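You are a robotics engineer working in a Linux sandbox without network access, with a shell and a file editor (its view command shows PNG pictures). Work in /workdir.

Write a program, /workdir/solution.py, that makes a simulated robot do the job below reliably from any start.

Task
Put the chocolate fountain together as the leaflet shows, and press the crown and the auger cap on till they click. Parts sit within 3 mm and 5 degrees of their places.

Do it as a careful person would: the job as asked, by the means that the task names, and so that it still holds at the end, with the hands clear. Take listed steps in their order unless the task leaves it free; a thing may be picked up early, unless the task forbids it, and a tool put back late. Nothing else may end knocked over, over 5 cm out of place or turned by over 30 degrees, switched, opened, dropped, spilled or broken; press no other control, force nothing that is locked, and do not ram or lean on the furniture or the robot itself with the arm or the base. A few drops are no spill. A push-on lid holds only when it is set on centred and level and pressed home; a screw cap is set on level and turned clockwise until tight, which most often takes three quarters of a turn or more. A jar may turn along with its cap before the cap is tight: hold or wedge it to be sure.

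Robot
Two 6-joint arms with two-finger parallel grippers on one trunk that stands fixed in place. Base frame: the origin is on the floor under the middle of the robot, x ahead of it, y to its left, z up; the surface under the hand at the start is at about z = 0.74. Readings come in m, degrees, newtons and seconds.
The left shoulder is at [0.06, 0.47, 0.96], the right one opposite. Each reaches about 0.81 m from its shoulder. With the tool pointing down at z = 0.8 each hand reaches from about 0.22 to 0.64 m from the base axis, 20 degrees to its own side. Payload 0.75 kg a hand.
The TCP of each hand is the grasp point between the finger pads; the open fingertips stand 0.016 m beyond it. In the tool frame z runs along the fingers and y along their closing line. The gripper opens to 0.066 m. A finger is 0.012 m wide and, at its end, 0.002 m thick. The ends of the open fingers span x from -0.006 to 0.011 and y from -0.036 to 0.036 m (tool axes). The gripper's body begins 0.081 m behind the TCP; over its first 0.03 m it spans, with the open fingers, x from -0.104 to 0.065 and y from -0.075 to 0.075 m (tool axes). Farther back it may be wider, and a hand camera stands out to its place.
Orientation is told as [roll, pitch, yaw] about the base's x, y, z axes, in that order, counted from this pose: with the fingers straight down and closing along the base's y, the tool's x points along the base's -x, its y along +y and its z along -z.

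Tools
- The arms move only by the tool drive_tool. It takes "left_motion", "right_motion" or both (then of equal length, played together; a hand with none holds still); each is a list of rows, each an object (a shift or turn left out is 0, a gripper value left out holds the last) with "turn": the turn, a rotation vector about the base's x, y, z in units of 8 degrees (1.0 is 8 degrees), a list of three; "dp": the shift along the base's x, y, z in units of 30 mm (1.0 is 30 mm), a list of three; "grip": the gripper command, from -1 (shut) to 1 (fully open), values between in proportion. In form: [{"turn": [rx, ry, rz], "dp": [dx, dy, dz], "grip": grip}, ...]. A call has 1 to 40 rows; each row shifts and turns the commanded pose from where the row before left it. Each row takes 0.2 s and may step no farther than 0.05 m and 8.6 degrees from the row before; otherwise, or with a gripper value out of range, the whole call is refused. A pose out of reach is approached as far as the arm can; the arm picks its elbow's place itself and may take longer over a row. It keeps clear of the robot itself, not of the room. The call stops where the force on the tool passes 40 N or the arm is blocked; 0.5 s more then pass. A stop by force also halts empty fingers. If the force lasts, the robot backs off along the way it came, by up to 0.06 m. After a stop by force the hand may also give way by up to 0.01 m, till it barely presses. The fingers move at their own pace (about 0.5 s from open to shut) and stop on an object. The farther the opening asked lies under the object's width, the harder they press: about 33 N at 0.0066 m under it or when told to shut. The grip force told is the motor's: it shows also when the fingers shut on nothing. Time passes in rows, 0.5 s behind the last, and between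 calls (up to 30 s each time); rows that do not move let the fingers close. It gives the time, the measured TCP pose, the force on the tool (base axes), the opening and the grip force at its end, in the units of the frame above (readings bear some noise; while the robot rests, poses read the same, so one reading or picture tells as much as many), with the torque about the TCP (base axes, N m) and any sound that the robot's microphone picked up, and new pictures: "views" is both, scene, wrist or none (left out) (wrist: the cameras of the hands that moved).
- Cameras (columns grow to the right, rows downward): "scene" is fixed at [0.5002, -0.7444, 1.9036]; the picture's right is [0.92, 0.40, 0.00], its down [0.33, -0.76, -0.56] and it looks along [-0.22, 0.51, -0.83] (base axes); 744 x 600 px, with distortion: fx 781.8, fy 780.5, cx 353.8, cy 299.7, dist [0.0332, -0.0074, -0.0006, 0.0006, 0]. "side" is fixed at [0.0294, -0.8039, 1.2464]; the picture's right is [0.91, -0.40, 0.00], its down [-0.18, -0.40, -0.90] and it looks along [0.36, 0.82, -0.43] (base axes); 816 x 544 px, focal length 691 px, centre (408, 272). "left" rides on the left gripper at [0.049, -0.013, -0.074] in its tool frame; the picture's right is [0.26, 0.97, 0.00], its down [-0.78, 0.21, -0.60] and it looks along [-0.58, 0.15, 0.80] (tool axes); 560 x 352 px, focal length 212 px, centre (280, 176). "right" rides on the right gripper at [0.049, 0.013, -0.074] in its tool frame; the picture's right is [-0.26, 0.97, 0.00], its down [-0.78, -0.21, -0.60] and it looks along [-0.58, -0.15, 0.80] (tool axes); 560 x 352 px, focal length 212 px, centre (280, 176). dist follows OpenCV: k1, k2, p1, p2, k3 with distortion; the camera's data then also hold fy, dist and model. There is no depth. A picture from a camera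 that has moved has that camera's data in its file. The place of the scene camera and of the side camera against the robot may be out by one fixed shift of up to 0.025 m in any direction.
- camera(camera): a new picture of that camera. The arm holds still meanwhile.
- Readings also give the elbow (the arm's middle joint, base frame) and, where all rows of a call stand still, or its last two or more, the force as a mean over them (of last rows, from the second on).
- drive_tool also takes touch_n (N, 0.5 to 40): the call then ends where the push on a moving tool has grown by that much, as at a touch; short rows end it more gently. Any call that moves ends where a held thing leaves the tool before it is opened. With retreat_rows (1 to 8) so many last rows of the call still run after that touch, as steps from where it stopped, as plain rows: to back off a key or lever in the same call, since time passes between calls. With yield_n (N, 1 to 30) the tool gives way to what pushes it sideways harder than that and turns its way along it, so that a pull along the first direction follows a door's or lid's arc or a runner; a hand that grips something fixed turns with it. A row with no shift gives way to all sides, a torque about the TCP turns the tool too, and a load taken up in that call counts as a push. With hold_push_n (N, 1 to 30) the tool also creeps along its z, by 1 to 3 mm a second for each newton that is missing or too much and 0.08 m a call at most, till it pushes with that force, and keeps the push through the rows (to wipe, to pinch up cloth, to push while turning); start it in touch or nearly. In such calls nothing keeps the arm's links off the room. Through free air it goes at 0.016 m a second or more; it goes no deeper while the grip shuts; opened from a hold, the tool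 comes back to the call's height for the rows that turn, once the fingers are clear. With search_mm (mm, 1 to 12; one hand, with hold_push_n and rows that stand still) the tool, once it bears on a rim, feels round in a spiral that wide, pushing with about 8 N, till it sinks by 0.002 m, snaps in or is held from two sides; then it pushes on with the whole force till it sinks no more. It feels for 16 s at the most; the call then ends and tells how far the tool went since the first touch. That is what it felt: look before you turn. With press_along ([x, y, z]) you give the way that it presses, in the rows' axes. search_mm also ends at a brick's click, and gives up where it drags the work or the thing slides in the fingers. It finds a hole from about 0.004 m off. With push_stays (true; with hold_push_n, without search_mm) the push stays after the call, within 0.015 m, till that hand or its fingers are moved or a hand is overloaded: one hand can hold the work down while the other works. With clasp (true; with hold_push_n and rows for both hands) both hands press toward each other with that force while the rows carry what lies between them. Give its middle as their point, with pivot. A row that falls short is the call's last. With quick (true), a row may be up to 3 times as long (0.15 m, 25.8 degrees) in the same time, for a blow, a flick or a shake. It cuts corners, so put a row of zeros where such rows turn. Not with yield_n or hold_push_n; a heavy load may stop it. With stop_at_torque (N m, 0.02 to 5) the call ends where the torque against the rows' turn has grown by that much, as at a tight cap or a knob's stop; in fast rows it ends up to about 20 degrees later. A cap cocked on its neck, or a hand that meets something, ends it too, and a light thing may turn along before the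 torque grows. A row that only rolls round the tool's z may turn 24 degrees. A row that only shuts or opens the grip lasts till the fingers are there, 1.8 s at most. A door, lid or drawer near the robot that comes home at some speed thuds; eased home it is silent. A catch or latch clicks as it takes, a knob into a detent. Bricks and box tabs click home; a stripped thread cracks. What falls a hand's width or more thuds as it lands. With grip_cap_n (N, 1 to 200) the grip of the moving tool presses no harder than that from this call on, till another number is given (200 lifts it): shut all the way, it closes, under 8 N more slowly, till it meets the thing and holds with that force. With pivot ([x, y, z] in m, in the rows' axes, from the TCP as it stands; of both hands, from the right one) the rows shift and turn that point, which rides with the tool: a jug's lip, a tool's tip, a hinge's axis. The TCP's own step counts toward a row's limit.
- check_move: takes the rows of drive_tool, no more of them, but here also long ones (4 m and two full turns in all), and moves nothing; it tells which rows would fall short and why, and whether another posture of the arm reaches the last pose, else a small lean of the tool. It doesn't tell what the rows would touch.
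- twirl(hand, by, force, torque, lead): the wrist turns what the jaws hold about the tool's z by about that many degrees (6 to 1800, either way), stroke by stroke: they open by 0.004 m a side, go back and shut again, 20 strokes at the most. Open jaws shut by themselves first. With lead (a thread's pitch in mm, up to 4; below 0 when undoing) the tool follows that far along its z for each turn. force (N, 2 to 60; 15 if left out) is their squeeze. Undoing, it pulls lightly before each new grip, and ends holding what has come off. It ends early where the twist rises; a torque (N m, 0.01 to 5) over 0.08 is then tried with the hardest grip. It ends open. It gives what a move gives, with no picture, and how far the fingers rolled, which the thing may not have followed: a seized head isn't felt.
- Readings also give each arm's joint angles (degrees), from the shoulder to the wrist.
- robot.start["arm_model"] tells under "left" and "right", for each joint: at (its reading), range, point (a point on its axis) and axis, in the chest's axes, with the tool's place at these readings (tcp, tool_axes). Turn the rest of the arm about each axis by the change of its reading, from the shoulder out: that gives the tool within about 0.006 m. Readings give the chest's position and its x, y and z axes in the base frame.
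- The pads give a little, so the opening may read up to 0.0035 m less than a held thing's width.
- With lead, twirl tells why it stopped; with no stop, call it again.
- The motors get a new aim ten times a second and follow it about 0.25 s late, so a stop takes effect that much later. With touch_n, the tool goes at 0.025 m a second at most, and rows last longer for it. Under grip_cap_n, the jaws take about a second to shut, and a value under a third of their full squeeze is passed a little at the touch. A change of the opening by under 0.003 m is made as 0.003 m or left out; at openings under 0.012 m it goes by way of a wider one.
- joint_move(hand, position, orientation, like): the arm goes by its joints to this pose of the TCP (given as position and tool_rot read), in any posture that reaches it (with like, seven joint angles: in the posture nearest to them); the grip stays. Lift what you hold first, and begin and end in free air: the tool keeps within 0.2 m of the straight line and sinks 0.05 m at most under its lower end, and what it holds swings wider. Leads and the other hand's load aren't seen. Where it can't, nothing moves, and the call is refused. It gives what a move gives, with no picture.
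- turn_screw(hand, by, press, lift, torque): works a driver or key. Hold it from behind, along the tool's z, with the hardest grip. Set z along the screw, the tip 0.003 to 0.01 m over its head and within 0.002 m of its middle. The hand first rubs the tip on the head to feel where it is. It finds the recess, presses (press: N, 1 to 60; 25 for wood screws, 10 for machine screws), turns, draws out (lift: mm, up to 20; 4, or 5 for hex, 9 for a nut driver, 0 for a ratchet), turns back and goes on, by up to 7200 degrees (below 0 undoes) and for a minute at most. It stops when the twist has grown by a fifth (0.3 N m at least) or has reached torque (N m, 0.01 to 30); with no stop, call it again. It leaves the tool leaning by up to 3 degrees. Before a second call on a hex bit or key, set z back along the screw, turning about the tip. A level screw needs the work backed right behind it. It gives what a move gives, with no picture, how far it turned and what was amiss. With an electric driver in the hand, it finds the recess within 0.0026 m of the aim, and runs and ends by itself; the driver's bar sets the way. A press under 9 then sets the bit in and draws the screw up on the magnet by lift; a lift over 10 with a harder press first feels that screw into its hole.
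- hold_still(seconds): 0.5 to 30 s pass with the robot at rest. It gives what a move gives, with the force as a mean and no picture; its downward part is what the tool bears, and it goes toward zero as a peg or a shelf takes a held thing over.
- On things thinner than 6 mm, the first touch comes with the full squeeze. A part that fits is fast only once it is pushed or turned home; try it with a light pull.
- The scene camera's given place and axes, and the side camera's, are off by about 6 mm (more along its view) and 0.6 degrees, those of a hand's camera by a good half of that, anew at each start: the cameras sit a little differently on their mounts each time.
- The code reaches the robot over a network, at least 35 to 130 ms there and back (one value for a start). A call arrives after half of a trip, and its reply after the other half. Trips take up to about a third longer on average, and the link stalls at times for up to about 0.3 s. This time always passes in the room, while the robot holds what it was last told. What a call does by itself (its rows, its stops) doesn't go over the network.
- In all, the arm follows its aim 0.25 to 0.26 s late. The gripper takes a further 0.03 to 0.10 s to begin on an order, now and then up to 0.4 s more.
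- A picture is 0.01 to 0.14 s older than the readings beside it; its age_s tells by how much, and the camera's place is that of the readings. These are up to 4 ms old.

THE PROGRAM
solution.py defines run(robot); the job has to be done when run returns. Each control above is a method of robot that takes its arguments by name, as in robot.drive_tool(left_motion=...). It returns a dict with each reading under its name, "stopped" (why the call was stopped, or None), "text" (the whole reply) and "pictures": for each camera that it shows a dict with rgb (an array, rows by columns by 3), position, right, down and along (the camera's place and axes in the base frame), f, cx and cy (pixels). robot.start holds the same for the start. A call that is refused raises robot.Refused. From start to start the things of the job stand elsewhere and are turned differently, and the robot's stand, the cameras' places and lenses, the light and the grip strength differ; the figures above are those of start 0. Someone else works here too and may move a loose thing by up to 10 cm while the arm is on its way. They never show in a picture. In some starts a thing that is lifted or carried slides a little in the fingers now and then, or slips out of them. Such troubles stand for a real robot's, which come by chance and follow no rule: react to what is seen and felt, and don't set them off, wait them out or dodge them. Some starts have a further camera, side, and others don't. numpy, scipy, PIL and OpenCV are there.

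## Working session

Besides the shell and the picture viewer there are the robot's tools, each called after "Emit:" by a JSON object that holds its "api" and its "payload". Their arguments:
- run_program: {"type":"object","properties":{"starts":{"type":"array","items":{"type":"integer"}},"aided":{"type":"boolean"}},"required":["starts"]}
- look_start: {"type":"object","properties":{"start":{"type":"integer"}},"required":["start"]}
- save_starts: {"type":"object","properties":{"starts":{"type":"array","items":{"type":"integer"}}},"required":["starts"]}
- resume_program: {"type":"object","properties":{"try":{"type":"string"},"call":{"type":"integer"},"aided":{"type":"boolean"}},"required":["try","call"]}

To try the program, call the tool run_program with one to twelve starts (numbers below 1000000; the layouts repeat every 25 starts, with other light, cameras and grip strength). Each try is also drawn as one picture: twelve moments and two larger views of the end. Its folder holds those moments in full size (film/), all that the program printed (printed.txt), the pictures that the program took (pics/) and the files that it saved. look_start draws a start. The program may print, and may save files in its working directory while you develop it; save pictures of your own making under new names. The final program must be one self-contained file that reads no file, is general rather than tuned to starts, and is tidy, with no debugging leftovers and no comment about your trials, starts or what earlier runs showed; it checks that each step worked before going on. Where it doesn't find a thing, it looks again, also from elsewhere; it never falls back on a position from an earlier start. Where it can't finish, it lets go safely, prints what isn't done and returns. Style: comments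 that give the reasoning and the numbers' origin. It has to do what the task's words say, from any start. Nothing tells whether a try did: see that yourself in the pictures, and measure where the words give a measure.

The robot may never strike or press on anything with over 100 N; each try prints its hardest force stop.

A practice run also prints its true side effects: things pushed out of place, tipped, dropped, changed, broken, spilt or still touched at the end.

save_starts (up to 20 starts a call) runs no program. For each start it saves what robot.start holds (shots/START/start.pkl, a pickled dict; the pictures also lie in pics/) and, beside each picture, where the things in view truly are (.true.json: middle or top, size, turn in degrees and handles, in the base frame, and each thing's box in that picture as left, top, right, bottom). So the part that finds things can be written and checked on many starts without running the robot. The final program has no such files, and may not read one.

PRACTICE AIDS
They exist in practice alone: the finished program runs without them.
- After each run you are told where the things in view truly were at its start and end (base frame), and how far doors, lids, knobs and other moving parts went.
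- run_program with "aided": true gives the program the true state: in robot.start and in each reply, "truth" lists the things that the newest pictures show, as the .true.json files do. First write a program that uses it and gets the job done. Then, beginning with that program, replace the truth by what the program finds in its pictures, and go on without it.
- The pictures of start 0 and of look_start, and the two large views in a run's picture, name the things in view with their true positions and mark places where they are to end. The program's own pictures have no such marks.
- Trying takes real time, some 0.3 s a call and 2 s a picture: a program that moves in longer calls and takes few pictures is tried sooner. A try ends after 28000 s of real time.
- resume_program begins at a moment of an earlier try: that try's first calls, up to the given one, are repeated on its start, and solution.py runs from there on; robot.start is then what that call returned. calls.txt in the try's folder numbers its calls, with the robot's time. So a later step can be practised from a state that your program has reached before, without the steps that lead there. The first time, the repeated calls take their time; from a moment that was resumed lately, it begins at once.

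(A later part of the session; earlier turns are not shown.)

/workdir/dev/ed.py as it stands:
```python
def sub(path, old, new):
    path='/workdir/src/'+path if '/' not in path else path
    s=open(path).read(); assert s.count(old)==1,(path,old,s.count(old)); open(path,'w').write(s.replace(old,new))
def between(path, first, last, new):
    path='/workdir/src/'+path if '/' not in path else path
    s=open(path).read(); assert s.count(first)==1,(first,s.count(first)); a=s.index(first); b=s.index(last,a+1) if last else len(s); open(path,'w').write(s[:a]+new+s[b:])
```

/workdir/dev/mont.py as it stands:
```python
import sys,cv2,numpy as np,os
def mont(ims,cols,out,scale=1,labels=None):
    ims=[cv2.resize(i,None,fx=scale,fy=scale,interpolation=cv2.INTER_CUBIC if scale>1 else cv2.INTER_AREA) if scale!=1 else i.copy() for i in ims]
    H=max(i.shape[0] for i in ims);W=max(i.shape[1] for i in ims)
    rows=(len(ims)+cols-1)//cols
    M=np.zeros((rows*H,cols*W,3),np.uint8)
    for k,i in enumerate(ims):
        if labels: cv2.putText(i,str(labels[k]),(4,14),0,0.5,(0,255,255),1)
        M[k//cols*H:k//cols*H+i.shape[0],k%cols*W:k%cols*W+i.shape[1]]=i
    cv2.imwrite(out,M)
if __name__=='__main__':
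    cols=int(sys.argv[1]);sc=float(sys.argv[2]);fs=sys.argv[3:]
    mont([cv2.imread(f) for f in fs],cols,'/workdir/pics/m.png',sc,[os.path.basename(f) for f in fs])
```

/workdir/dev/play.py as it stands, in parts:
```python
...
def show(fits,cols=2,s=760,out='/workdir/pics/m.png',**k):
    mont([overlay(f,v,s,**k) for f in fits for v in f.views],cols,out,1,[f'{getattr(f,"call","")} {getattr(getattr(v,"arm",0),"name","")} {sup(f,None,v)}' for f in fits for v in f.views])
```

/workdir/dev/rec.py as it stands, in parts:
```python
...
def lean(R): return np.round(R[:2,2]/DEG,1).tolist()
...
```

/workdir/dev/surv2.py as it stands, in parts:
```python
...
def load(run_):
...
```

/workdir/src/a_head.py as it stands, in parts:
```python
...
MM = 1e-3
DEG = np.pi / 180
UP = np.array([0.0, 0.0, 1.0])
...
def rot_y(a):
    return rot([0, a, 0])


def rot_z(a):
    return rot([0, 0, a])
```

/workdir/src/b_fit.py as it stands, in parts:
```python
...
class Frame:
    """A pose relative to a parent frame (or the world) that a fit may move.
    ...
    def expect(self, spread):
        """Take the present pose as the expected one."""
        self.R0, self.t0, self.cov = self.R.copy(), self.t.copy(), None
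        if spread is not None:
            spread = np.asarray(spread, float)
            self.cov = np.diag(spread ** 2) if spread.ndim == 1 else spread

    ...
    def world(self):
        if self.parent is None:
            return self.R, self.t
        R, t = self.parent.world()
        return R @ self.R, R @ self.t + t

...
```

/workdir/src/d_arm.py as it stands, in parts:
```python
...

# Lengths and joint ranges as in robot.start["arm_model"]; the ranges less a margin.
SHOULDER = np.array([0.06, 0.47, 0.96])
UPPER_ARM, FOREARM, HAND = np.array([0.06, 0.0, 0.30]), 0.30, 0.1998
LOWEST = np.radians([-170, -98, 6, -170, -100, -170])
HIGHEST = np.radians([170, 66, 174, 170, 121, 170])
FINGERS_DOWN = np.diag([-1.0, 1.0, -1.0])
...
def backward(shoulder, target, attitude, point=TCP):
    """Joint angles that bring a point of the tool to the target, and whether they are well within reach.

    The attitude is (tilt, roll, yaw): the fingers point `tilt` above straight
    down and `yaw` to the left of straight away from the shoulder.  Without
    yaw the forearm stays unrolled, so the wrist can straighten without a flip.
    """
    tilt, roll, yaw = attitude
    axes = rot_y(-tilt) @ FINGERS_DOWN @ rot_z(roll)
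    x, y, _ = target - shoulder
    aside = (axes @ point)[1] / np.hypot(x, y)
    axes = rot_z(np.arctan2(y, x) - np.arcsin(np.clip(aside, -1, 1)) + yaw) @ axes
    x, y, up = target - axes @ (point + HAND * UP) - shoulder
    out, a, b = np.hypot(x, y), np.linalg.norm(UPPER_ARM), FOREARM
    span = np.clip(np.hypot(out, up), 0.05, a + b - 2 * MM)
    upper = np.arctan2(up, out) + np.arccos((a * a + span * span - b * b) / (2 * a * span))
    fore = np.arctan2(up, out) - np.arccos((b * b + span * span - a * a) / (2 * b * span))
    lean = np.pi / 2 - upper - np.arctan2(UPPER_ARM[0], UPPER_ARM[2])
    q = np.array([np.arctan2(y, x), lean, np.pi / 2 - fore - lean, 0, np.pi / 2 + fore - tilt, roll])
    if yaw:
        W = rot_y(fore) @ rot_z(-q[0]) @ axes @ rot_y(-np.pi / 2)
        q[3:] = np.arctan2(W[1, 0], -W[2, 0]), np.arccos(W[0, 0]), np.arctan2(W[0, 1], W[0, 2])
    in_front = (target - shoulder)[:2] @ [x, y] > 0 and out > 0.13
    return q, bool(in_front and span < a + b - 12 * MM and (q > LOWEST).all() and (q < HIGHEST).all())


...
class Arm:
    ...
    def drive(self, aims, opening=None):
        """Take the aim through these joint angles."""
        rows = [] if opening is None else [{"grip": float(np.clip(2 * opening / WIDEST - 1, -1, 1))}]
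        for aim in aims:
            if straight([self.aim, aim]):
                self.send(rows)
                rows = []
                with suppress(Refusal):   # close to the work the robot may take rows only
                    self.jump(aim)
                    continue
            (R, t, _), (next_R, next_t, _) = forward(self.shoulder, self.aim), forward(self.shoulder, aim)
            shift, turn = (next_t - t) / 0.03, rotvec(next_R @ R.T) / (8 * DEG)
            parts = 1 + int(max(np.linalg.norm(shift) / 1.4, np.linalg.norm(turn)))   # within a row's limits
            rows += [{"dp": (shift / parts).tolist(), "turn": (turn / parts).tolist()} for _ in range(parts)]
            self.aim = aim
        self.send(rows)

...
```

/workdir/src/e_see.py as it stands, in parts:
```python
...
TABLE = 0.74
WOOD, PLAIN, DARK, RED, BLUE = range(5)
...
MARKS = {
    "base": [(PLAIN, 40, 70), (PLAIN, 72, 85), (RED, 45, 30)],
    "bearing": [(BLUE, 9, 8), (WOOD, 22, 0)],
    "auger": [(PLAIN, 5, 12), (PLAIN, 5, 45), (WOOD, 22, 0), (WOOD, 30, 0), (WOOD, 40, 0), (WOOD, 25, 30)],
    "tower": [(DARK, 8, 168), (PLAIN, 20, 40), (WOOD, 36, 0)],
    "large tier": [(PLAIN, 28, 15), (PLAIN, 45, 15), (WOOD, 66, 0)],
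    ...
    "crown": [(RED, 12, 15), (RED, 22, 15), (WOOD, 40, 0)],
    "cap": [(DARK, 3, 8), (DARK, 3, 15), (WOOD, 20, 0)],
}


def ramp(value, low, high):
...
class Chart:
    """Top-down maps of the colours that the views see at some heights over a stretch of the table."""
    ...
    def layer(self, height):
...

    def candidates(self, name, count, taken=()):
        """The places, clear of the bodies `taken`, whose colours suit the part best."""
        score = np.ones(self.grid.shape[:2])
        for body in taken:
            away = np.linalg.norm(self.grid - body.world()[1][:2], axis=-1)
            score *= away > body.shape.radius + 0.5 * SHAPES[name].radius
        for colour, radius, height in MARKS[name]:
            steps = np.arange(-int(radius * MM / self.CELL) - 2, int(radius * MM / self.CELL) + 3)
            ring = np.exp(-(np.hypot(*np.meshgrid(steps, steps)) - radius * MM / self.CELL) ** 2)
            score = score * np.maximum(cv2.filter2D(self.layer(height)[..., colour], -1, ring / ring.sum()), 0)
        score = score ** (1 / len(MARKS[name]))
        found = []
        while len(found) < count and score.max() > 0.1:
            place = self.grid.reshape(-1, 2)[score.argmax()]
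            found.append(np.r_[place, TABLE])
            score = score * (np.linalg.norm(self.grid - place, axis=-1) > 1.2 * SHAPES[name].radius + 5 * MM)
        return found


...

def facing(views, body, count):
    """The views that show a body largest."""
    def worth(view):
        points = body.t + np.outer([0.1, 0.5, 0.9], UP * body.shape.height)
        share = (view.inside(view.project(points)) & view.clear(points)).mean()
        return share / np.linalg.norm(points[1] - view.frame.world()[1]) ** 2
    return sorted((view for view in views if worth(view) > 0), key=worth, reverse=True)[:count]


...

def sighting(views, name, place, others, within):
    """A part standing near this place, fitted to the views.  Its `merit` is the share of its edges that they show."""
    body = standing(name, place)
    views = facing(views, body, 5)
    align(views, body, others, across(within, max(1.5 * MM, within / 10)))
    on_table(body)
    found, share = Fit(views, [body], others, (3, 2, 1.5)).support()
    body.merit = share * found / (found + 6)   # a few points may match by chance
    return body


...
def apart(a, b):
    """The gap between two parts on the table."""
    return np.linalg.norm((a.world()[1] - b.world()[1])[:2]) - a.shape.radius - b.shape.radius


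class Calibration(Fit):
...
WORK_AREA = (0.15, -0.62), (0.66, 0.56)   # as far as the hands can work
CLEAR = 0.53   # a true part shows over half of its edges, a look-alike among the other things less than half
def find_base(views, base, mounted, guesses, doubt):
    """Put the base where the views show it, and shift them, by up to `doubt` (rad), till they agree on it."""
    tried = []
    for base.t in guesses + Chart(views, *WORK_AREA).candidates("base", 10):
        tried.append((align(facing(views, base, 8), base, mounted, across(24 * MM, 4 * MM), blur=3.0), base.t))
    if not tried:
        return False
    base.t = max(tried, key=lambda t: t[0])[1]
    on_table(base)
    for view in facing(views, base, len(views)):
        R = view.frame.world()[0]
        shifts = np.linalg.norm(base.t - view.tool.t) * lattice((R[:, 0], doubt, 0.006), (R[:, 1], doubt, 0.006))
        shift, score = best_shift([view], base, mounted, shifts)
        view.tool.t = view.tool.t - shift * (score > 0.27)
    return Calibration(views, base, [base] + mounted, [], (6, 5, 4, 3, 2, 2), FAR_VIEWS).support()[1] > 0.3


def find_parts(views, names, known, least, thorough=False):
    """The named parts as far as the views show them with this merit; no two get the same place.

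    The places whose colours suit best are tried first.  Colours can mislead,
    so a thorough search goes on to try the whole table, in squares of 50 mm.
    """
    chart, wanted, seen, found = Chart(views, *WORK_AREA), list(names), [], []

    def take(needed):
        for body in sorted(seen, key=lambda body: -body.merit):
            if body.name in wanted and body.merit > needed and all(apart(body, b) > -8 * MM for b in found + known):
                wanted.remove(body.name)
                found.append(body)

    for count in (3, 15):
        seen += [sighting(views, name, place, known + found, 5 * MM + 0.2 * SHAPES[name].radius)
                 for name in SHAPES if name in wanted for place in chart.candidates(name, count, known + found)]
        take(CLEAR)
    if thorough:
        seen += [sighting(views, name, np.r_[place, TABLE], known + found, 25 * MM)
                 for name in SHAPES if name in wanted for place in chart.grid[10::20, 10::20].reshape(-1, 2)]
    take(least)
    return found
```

```bash
cd /workdir && ls runs/031_start204 runs/031_start204/film; ls runs/031_start204/pics | wc -l; sed -n 55,110p runs/031_start204/calls.txt | tr '\n' ';'; ls runs/031_start204/pics | grep png | tr '\n' ' '
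```

```text
runs/031_start204:
calls.txt
film
film.png
pics
printed.txt
solution.py

runs/031_start204/film:
00_0s.png
01_35s.png
02_71s.png
03_141s.png
04_209s.png
05_266s.png
06_392s.png
07_490s.png
08_702s.png
09_977s.png
10_1084s.png
11_1230s.png
530
55 77.6 s camera;56 80.2 s drive_tool;57 80.3 s camera;58 82.5 s drive_tool;59 82.5 s camera;60 84.1 s drive_tool;61 84.2 s camera;62 86.7 s drive_tool;63 86.8 s camera;64 88.8 s drive_tool;65 88.8 s camera;66 92.0 s drive_tool;67 126.8 s drive_tool;68 127.7 s joint_move;69 128.6 s joint_move;70 129.4 s joint_move;71 130.3 s joint_move;72 130.4 s camera;73 132.9 s drive_tool;74 133.9 s drive_tool;75 135.2 s drive_tool;76 136.6 s drive_tool;77 136.7 s camera;78 137.7 s joint_move;79 138.5 s joint_move;80 139.3 s joint_move;81 140.1 s joint_move;82 140.9 s joint_move;83 141.8 s joint_move;84 142.6 s joint_move;85 143.4 s joint_move;86 144.2 s joint_move;87 145.1 s joint_move;88 145.9 s joint_move;89 146.7 s joint_move;90 147.6 s joint_move;91 148.4 s joint_move;92 149.2 s joint_move;93 150.0 s joint_move;94 150.8 s joint_move;95 151.7 s joint_move;96 151.8 s camera;97 154.1 s drive_tool;98 155.2 s drive_tool;99 157.4 s drive_tool;100 158.8 s drive_tool;101 160.3 s drive_tool;102 161.2 s joint_move;103 162.0 s joint_move;104 162.9 s joint_move;105 168.8 s drive_tool;106 168.9 s camera;107 171.4 s drive_tool;108 172.4 s drive_tool;109 173.8 s drive_tool;110 175.1 s drive_tool;000_left.png 000_right.png 000_scene.png 000_side.png 011_left.png 013_left.png 015_left.png 018_left.png 020_left.png 022_left.png 025_left.png 030_right.png 032_right.png 034_right.png 037_right.png 039_right.png 041_right.png 044_right.png 049_left.png 051_left.png 054_left.png 056_left.png 058_left.png 061_left.png 066_right.png 068_right.png 070_right.png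 073_right.png 075_right.png 077_right.png 086_left.png 092_left.png 113_left.png 125_left.png 130_left.png 134_left.png 135_right.png 139_left.png 140_right.png 147_left.png 148_right.png 152_left.png 158_left.png 161_left.png 162_right.png 166_left.png 167_right.png 174_left.png 175_right.png 181_left.png 198_left.png 212_left.png 214_left.png 216_left.png 218_left.png 221_left.png 223_left.png 225_left.png 229_right.png 231_right.png 233_right.png 235_right.png 237_right.png 240_right.png 242_right.png 246_left.png 249_left.png 251_left.png 253_left.png 255_left.png 257_left.png 261_right.png 263_right.png 266_right.png 268_right.png 270_right.png 272_right.png 277_right.png 278_left.png 279_right.png 280_left.png 284_left.png 291_left.png 293_left.png 295_left.png 297_left.png 299_left.png 301_left.png 303_left.png 308_right.png 310_right.png 312_right.png 314_right.png 316_right.png 318_right.png 320_right.png 325_left.png 327_left.png 329_left.png 331_left.png 333_left.png 335_left.png 339_right.png 341_right.png 343_right.png 346_right.png 348_right.png 350_right.png 355_right.png 356_left.png 357_right.png 358_left.png 367_left.png 369_left.png 372_left.png 374_left.png 376_left.png 378_left.png 380_left.png 384_right.png 386_right.png 388_right.png 390_right.png 392_right.png 394_right.png 396_right.png 401_left.png 403_left.png 405_left.png 407_left.png 409_left.png 411_left.png 415_right.png 417_right.png 419_right.png 421_right.png 423_right.png 425_right.png 431_right.png 432_left.png 433_right.png 434_left.png 443_left.png 445_left.png 447_left.png 449_left.png 451_left.png 453_left.png 455_left.png 460_right.png 462_right.png 464_right.png 466_right.png 468_right.png 470_right.png 472_right.png 476_left.png 478_left.png 480_left.png 482_left.png 484_left.png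 487_left.png 491_right.png 493_right.png 495_right.png 497_right.png 499_right.png 501_right.png 506_right.png 507_left.png 508_right.png 509_left.png 512_left.png 519_left.png 521_left.png 523_left.png 525_left.png 527_left.png 530_left.png 532_left.png 536_right.png 538_right.png 540_right.png 542_right.png 544_right.png 546_right.png 548_right.png 552_left.png 554_left.png 556_left.png 558_left.png 560_left.png 562_left.png 567_right.png 569_right.png 571_right.png 573_right.png 575_right.png 577_right.png 582_right.png 583_left.png 584_right.png 585_left.png 594_left.png 596_left.png 598_left.png 600_left.png 602_left.png 604_left.png 606_left.png 610_right.png 612_right.png 615_right.png 617_right.png 619_right.png 621_right.png 623_right.png 627_left.png 629_left.png 631_left.png 633_left.png 635_left.png 637_left.png 641_right.png 643_right.png 645_right.png 647_right.png 649_right.png 651_right.png 656_right.png 657_left.png 658_right.png 659_left.png 662_right.png 670_left.png 672_left.png 674_left.png 676_left.png 678_left.png 680_left.png 682_left.png 686_right.png 688_right.png 690_right.png 692_right.png 694_right.png 696_right.png 698_right.png 702_left.png 704_left.png 706_left.png 708_left.png 711_left.png 713_left.png 717_right.png 719_right.png 721_right.png 723_right.png 725_right.png 727_right.png 731_right.png 732_left.png 733_right.png 734_left.png 738_left.png 
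```

```bash
cd /workdir && python - <<'EOF'
import sys; sys.path.insert(0,'dev')
from mont import mont
import cv2
n=['181_left','198_left','212_left','214_left','216_left','218_left','221_left','223_left','225_left']
mont([cv2.imread(f'runs/031_start204/pics/{x}.png') for x in n],3,'/workdir/pics/m.png',1,n)
EOF
```

```text
(no output)
```

View /workdir/pics/m.png

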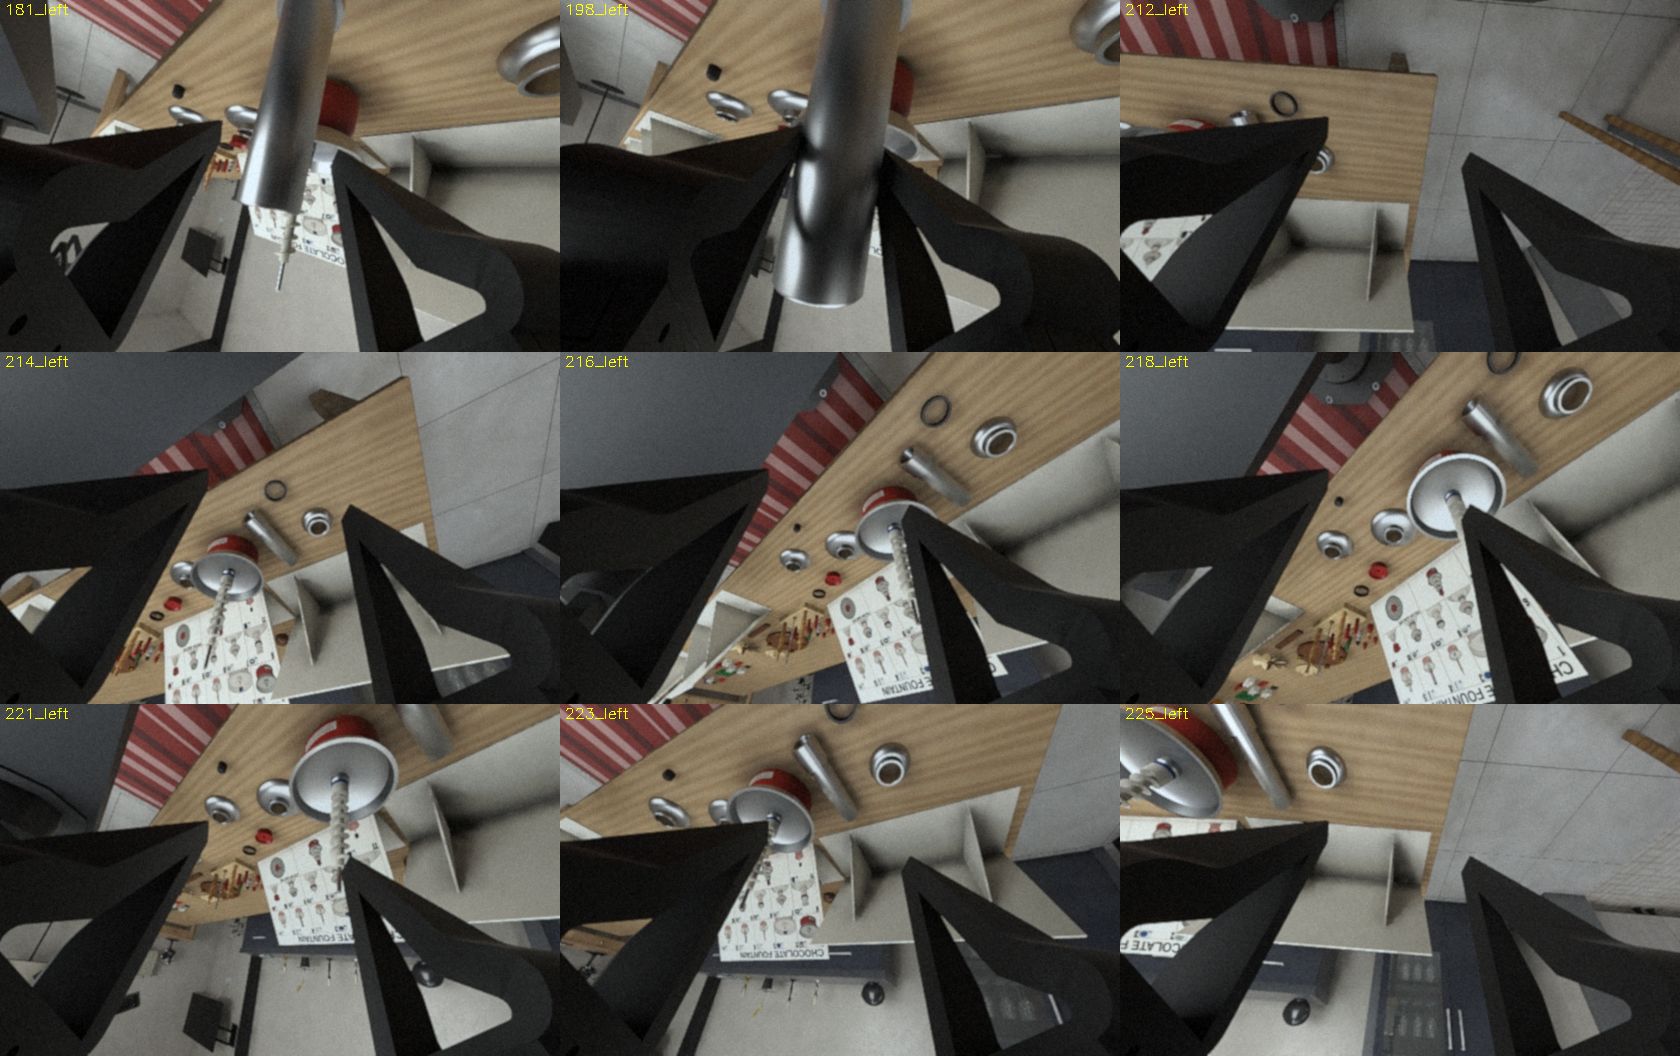

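```bash
cd /workdir && cat dev/ed.py && grep -h "hover moved" runs/029*/notes.txt runs/030*/notes.txt | python -c "
import sys,re,numpy as np
d=np.array([eval(re.search(r'\[.*\]',l).group()) for l in sys.stdin]); n=np.hypot(d[:,0],d[:,1]); print(len(n),np.percentile(n,[50,90,95,98,99]).round(1),np.sort(n)[-14:].round(1))"; grep -A1 -B3 "left the tool" runs/026_start23/notes.txt | cut -c1-170; python - <<'EOF'
import pickle
L=pickle.load(open('/workdir/runs/026_start23/log.pkl','rb'))
for i in range(len(L)-1,0,-1):
    T=[t for t in L[i][2].get('truth',[]) if 'cap' in t['name']]
    if T: print(i,T); break
EOF
```

```text
def sub(path, old, new):
    path='/workdir/src/'+path if '/' not in path else path
    s=open(path).read(); assert s.count(old)==1,(path,old,s.count(old)); open(path,'w').write(s.replace(old,new))
def between(path, first, last, new):
    path='/workdir/src/'+path if '/' not in path else path
    s=open(path).read(); assert s.count(first)==1,(first,s.count(first)); a=s.index(first); b=s.index(last,a+1) if last else len(s); open(path,'w').write(s[:a]+new+s[b:])
243 [1.7 4.  5.1 7.1 8.6] [ 5.   5.1  5.2  5.2  5.3  5.3  5.8  6.6  6.9  8.   8.5  8.7 11.  13. ]
  in hand [1.3, -0.7, -1.6] turn [-0.0, -1.4, -0.3] 0.75 w 16.1
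  in hand [0.5, 0.1, -1.3] turn [0.0, -0.4, 0.0] 0.81 w 16.1
  see  [-2.7, -3.5, 276.3] [0.5, -0.4] true [-2.0, -4.0, 274.1] tilt 1 0.82/67 0.74/13 | fountain 0.83/228 0.69/211 inn [1.1, -1.7, 0.7] [0.6, -0.2, 1.6]
  !! drive_tool stopped in row 6 (right hand): the held thing left the tool; the commanded pose is now the measured one thud
  TROUBLE the right arm was stopped (stopped in row 6 (right hand): the held thing left the tool; the commanded pose is now the measured one) 0.77/519
-- recover [call 466]
772 [{'name': 'auger cap', 'centre': [-0.036, -0.51, 0.015], 'size': [0.018, 0.018, 0.02], 'yaw': -67.0, 'tilt': 90, 'foot_top_z': [0.004, 0.026]}]
```

```bash
cd /workdir && PYTHONPATH=dev python - <<'EOF'
from ed import *
# --- arms
sub('d_arm.py','''# Lengths and joint ranges as in robot.start["arm_model"]; the ranges less a margin.
''','''# Lengths and joint ranges as in robot.start["arm_model"]; the ranges less a margin.
# The elbow is straight at 11 degrees, and is kept bent enough to leave 12 mm of reach for the sag.
''')
sub('d_arm.py','LOWEST = np.radians([-170, -98, 6, -170, -100, -170])','LOWEST = np.radians([-170, -98, 34, -170, -100, -170])')
sub('d_arm.py','return q, bool(in_front and span < a + b - 12 * MM and (q > LOWEST).all() and (q < HIGHEST).all())','return q, bool(in_front and (q > LOWEST).all() and (q < HIGHEST).all())')
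sub('d_arm.py','''    axes = rot_y(-tilt) @ FINGERS_DOWN @ rot_z(roll)
''','''    axes = rot_z(yaw) @ rot_y(-tilt) @ FINGERS_DOWN @ rot_z(roll)
''')
sub('d_arm.py','np.arcsin(np.clip(aside, -1, 1)) + yaw) @ axes','np.arcsin(np.clip(aside, -1, 1))) @ axes')
sub('d_arm.py','''            parts = 1 + int(max(np.linalg.norm(shift) / 1.4, np.linalg.norm(turn)))   # within a row's limits
''','''            # The rows stay within their limits.  And the straighter the elbow, the more force
            # the robot reckons from the torque that speeds it up, so the slower it has to turn.
            haste = abs(aim[2] - self.aim[2]) / (12 * DEG * np.sin(np.clip(aim[2] - 11 * DEG, 0.2, 1.5)))
            parts = 1 + int(max(np.linalg.norm(shift) / 1.4, np.linalg.norm(turn), haste))
''')

# --- seeing
sub('e_see.py','''    "cap": [(DARK, 3, 8), (DARK, 3, 15), (WOOD, 20, 0)],
}
''','''    "cap": [(DARK, 3, 8), (DARK, 3, 15), (WOOD, 20, 0)],
}
LONG = "auger", "tower"   # these and the cap are higher than wide, so they mostly end on their side if they fall
''')
between('e_see.py','    def candidates(self, name, count, taken=()):','def facing(views','''    def peaks(self, score, count, radius, taken):
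        """The cells with the highest scores, for things of this radius that are clear of the bodies `taken`."""
        for body in taken:
            score = score * (np.linalg.norm(self.grid - middle_of(body)[:2], axis=-1) > body.shape.radius + radius / 2)
        cells = []
        while len(cells) < count and score.max() > 0.1:
            cells.append(np.unravel_index(score.argmax(), score.shape))
            score = score * (np.linalg.norm(self.grid - self.grid[cells[-1]], axis=-1) > 1.2 * radius + 5 * MM)
        return cells

    def share(self, colour, height, weights):
        """For each cell the weighted mean of a colour round it."""
        return np.maximum(cv2.filter2D(self.layer(height)[..., colour], -1, weights / weights.sum()), 0)

    def offsets(self, reach):
        steps = np.arange(-int(reach / self.CELL) - 2, int(reach / self.CELL) + 3) * self.CELL
        return np.meshgrid(steps, steps, indexing="ij")

    def candidates(self, name, count, taken=()):
        """The part, standing at the places whose colours suit it best."""
        rings = [self.share(colour, height, np.exp(-((np.hypot(*self.offsets(r * MM)) - r * MM) / self.CELL) ** 2))
                 for colour, r, height in MARKS[name]]
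        cells = self.peaks(np.prod(rings, axis=0) ** (1 / len(rings)), count, SHAPES[name].radius, taken)
        return [standing(name, np.r_[self.grid[cell], TABLE]) for cell in cells]

    def streaks(self, name, count, taken):
        """A long part, lying either way round where there is a streak of its size with wood round it."""
        radius, half = SHAPES[name].radius, SHAPES[name].height / 2
        headings, scores, (x, y) = np.arange(0, 180, 5) * DEG, [], self.offsets(half + 2 * radius)
        for c, s in zip(np.cos(headings), np.sin(headings)):
            outside = np.maximum(abs(c * x + s * y) - half, abs(c * y - s * x) - radius)
            wood = self.share(WOOD, 0, 1.0 * (abs(outside - 12 * MM) < 5 * MM))
            scores.append(wood - self.share(WOOD, round(radius / MM), 1.0 * (outside < -2 * MM)))
        best = headings[np.argmax(scores, axis=0)]
        return [lying(name, np.r_[self.grid[cell], TABLE], best[cell] + flip)
                for cell in self.peaks(np.max(scores, axis=0), count, radius, taken) for flip in (0, np.pi)]


def leeway(body, aside, up, lean):
    """Take a part's pose as the expected one, from which a fit may shift and lean it by about this much."""
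    along = np.outer(body.R[:, 2], body.R[:, 2])
    turn = lean ** 2 * (np.eye(3) - along) + body.shape.SPIN ** 2 * along
    body.expect(block_diag(aside ** 2, aside ** 2, up ** 2, turn))


def on_table(body):
    """Let a fit slide the part; one that stands it may neither lift nor lean."""
    leeway(body, 5 * MM, *((2 * MM, 3 * DEG) if lies(body) else (0.02 * MM, 0.01 * DEG)))


def standing(name, place):
    """A frame for a part that stands upright at this place."""
    body = Frame(t=place, shape=SHAPES[name])
    body.name = name
    return body


def lying(name, place, heading):
    """A frame for a part that lies with its middle over this place and its top towards the heading."""
    body = standing(name, place)
    body.R = rot_z(heading) @ rot_y(np.pi / 2)
    body.t = place + body.shape.radius * UP - body.R @ body.shape.middle
    return body


def lies(body):
    return body.R[2, 2] < 0.3


def middle_of(body):
    R, t = body.world()
    return t + R @ body.shape.middle


''')
sub('e_see.py','points = body.t + np.outer([0.1, 0.5, 0.9], UP * body.shape.height)','points = body.t + np.outer([0.1, 0.5, 0.9], body.R[:, 2] * body.shape.height)')
sub('e_see.py','''def sighting(views, name, place, others, within):
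    """A part standing near this place, fitted to the views.  Its `merit` is the share of its edges that they show."""
    body = standing(name, place)
''','''def sighting(views, body, others, within):
    """Fit a part to the views, near where it is guessed to be.  Its `merit` is the share of its edges they show."""
''')
sub('e_see.py','''    """The gap between two parts on the table."""
    return np.linalg.norm((a.world()[1] - b.world()[1])[:2]) - a.shape.radius - b.shape.radius
''','''    """The gap between two parts, seen from above."""
    def spine(body):
        reach = (body.shape.height / 2 - body.shape.radius) * body.R[:2, 2]
        return middle_of(body)[:2] + np.outer(np.arange(-3, 4) / 3 if lies(body) else 0, reach)
    return np.linalg.norm(spine(a)[:, None] - spine(b), axis=-1).min() - a.shape.radius - b.shape.radius
''')
sub('e_see.py','for base.t in guesses + Chart(views, *WORK_AREA).candidates("base", 10):','for base.t in guesses + [body.t for body in Chart(views, *WORK_AREA).candidates("base", 10)]:')
between('e_see.py','    for count in (3, 15):','    take(least)','''    for count in (3, 15):
        seen += [sighting(views, body, known + found, 5 * MM + 0.2 * body.shape.radius)
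                 for name in SHAPES if name in wanted for body in chart.candidates(name, count, known + found)]
        take(CLEAR)
    seen += [sighting(views, body, known + found, 15 * MM)
             for name in LONG if name in wanted for body in chart.streaks(name, 6, known + found)]
    take(CLEAR)
    if thorough:
        seen += [sighting(views, standing(name, np.r_[place, TABLE]), known + found, 25 * MM)
                 for name in SHAPES if name in wanted for place in chart.grid[10::20, 10::20].reshape(-1, 2)]
''')
EOF
cat dev/surv.py dev/surv5.py dev/hov4.py
```

```text
"""dump the views of the first survey of a run"""
import sys,os
run_=sys.argv[1]
os.environ['SOL']=f'/workdir/runs/{run_}/solution.py'
exec(open('/workdir/dev/play.py').read())
old=Job.locate
def grab(s,views,names):
    pics=[p for l in TAPE.L[1:TAPE.i+1] if l[0]=='camera' for p in l[2]['pictures'].values()]
    T={}
    for l in TAPE.L[:TAPE.i+1]:
        for t in l[2].get('truth',[]):
            n=_NAME.get(t['name'],t['name'])
            if n in SHAPES: T[(n,tuple(np.round(t['centre'],2)) if n=='spacer' else 0)]=t['centre']
    pickle.dump(dict(run=run_,pics=pics,views=[(v.arm.name,v.tool.R,v.tool.t,v.read,v.fingers[1].t[1]*2) for v in views],mounts={a.name:a.mount for a in s.arms},truth=[(k[0],c) for k,c in T.items()]),open(f'/tmp/surv_{run_}.pkl','wb'))
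    raise Done
Job.locate=grab
play(run_)
"""surv5.py runs: colour-free scan for each part in turn, the others being known"""
import sys,os
os.environ['NOTES']='/dev/null'
exec(open('/workdir/dev/surv2.py').read().split("def report")[0])
Fit.__init__=_init
def report(run_):
    j,views,T=load(run_)
    for a in j.arms: a.goal=np.zeros(6)
    j.locate(views,[s.name for s in STEPS],thorough=bool(os.environ.get("TH"))); out=[]
    (x0,y0),(x1,y1)=WORK_AREA
    tiles=[np.r_[x,y,TABLE] for x in np.arange(x0+.025,x1,.05) for y in np.arange(y0+.025,y1,.05)]
    for b in sorted(j.room.loose,key=lambda b:b.name):
        if b.name not in ('auger','cap','small tier','spacer','tower'): continue
        known=[o for o in j.room.bodies() if o is not b]; t0=time.time()
        seen=[sighting(views,b.name,p,known,.025) for p in tiles]
        seen=[s for s in seen if all(apart(s,o)>-8*MM for o in known)]
        true=max([s.merit for s in seen if np.linalg.norm(s.t-b.t)<.005]+[0]); false=max([(s.merit,mm(s.t[:2])) for s in seen if np.linalg.norm(s.t-b.t)>.012])
        out.append('%s %.2f/%.2f f%.2f%s %.0fs |'%(b.name[:3],true,b.merit,false[0],np.round(false[1]).astype(int).tolist(),time.time()-t0))
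    print(run_[4:],*out,flush=True)
for r in sys.argv[1:]: report(r)
import sys,os,time,collections
exec(open('/workdir/dev/hov2.py').read().split("if __name__")[0])
def refs():
    out=[]
    for f in sorted(glob.glob('/tmp/hov/*.pkl')):
        for p in pickle.load(open(f,'rb')):
            if p['bt'][2]>.76 or 'fit_t' not in p: continue
            p['run']=f[9:-4]
            if 'hand' in p:
                w=mk(p['hand']); best=None
                for dz in (0,-8,8,-16):
                    h=fr(p['name'],p['hR'],p['ht']+dz*MM*UP); h.parent=w.tool; loosen(h,4*MM,3*DEG)
                    F=Fit([w],[h],[],(8,6,4,3,2,1.5),size_doubt=.003)
                    if best is None or F.support()[1]>best[0]+.03: best=F.support()[1],(h.t+p['h']*h.R[:,2])-(p['ht']+p['h']*p['hR'][:,2])
                p['hs']=best[0]; p['ref']=p['fit_t']+p['hover']['R']@best[1]
            out.append(p)
    return out
if not os.path.exists('/tmp/hovref2.pkl'): pickle.dump(refs(),open('/tmp/hovref2.pkl','wb'))
P=pickle.load(open('/tmp/hovref2.pkl','rb'))
def new(tilt=.5,reaches=(4,3,2,1.5,1.5),mode=0):
  def f(v,b,others):
    R,t,tried=b.R,b.t,[]
    for rise,shifts in product((0,-6*MM,6*MM),[(across(7*MM,MM),across(21*MM,1.5*MM)),(lattice((v.frame.world()[0][:,0],10*MM,MM)),across(7*MM,MM),across(21*MM,1.5*MM))][mode]):
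        b.R,b.t=R,t+rise*UP
        align([v],b,others,shifts,2.0)
        leeway(b,8*MM,3.5*MM,tilt*DEG); b.t0[2]=t[2]
        sh=Fit([v],[b],others,reaches,size_doubt=.15*MM/b.shape.bound).support()[1]
        tried.append((sh-6*np.linalg.norm(b.t-t),sh,b.R,b.t))
    m,sh,b.R,b.t=max(tried,key=lambda t:t[0]); return m
  return f
def ev(label,f):
    E=collections.defaultdict(list); S=collections.defaultdict(list); bad=[]; t0=time.time()
    for p in P:
        v=mk(p['hover']); others=[fr(*o) for o in p['others']]; b=fr(p['name'],p['bR'],p['bt'])
        sh=f(v,b,others); S[p['name']].append((sh,np.hypot(*b.R[:2,2])/DEG))
        if 'ref' in p and p['hs']>.45:
            e=(b.t+p['h']*b.R[:,2]-p['ref']-p['h']*UP)@p['hover']['R']/MM; E[p['name']].append(e)
            if np.hypot(e[0],e[2])>5 or abs(e[1])>4 or sh<.4: bad.append((p['run'],p['name'],e.round(1).tolist(),round(sh,2)))
        else: bad.append((p['run'],p['name'],'noref',((b.t-p['bt'])/MM).round(1).tolist(),round(sh,2)))
    print('==',label,'%.2fs'%((time.time()-t0)/len(P)))
    for k,e in E.items(): print('  %-12s'%k,len(e),'median',np.median(e,0).round(1),'mad',(1.48*np.median(abs(e-np.median(e,0)),0)).round(1),'max',np.abs(e).max(0).round(1),'merit',np.percentile(np.array(S[k])[:,0],[10,50]).round(2),'lean',np.percentile(np.array(S[k])[:,1],[50,95]).round(1))
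    for b in bad: print('    ',*b)
if __name__=='__main__':
    for a in sys.argv[1:]: ev(a,eval(a))
```

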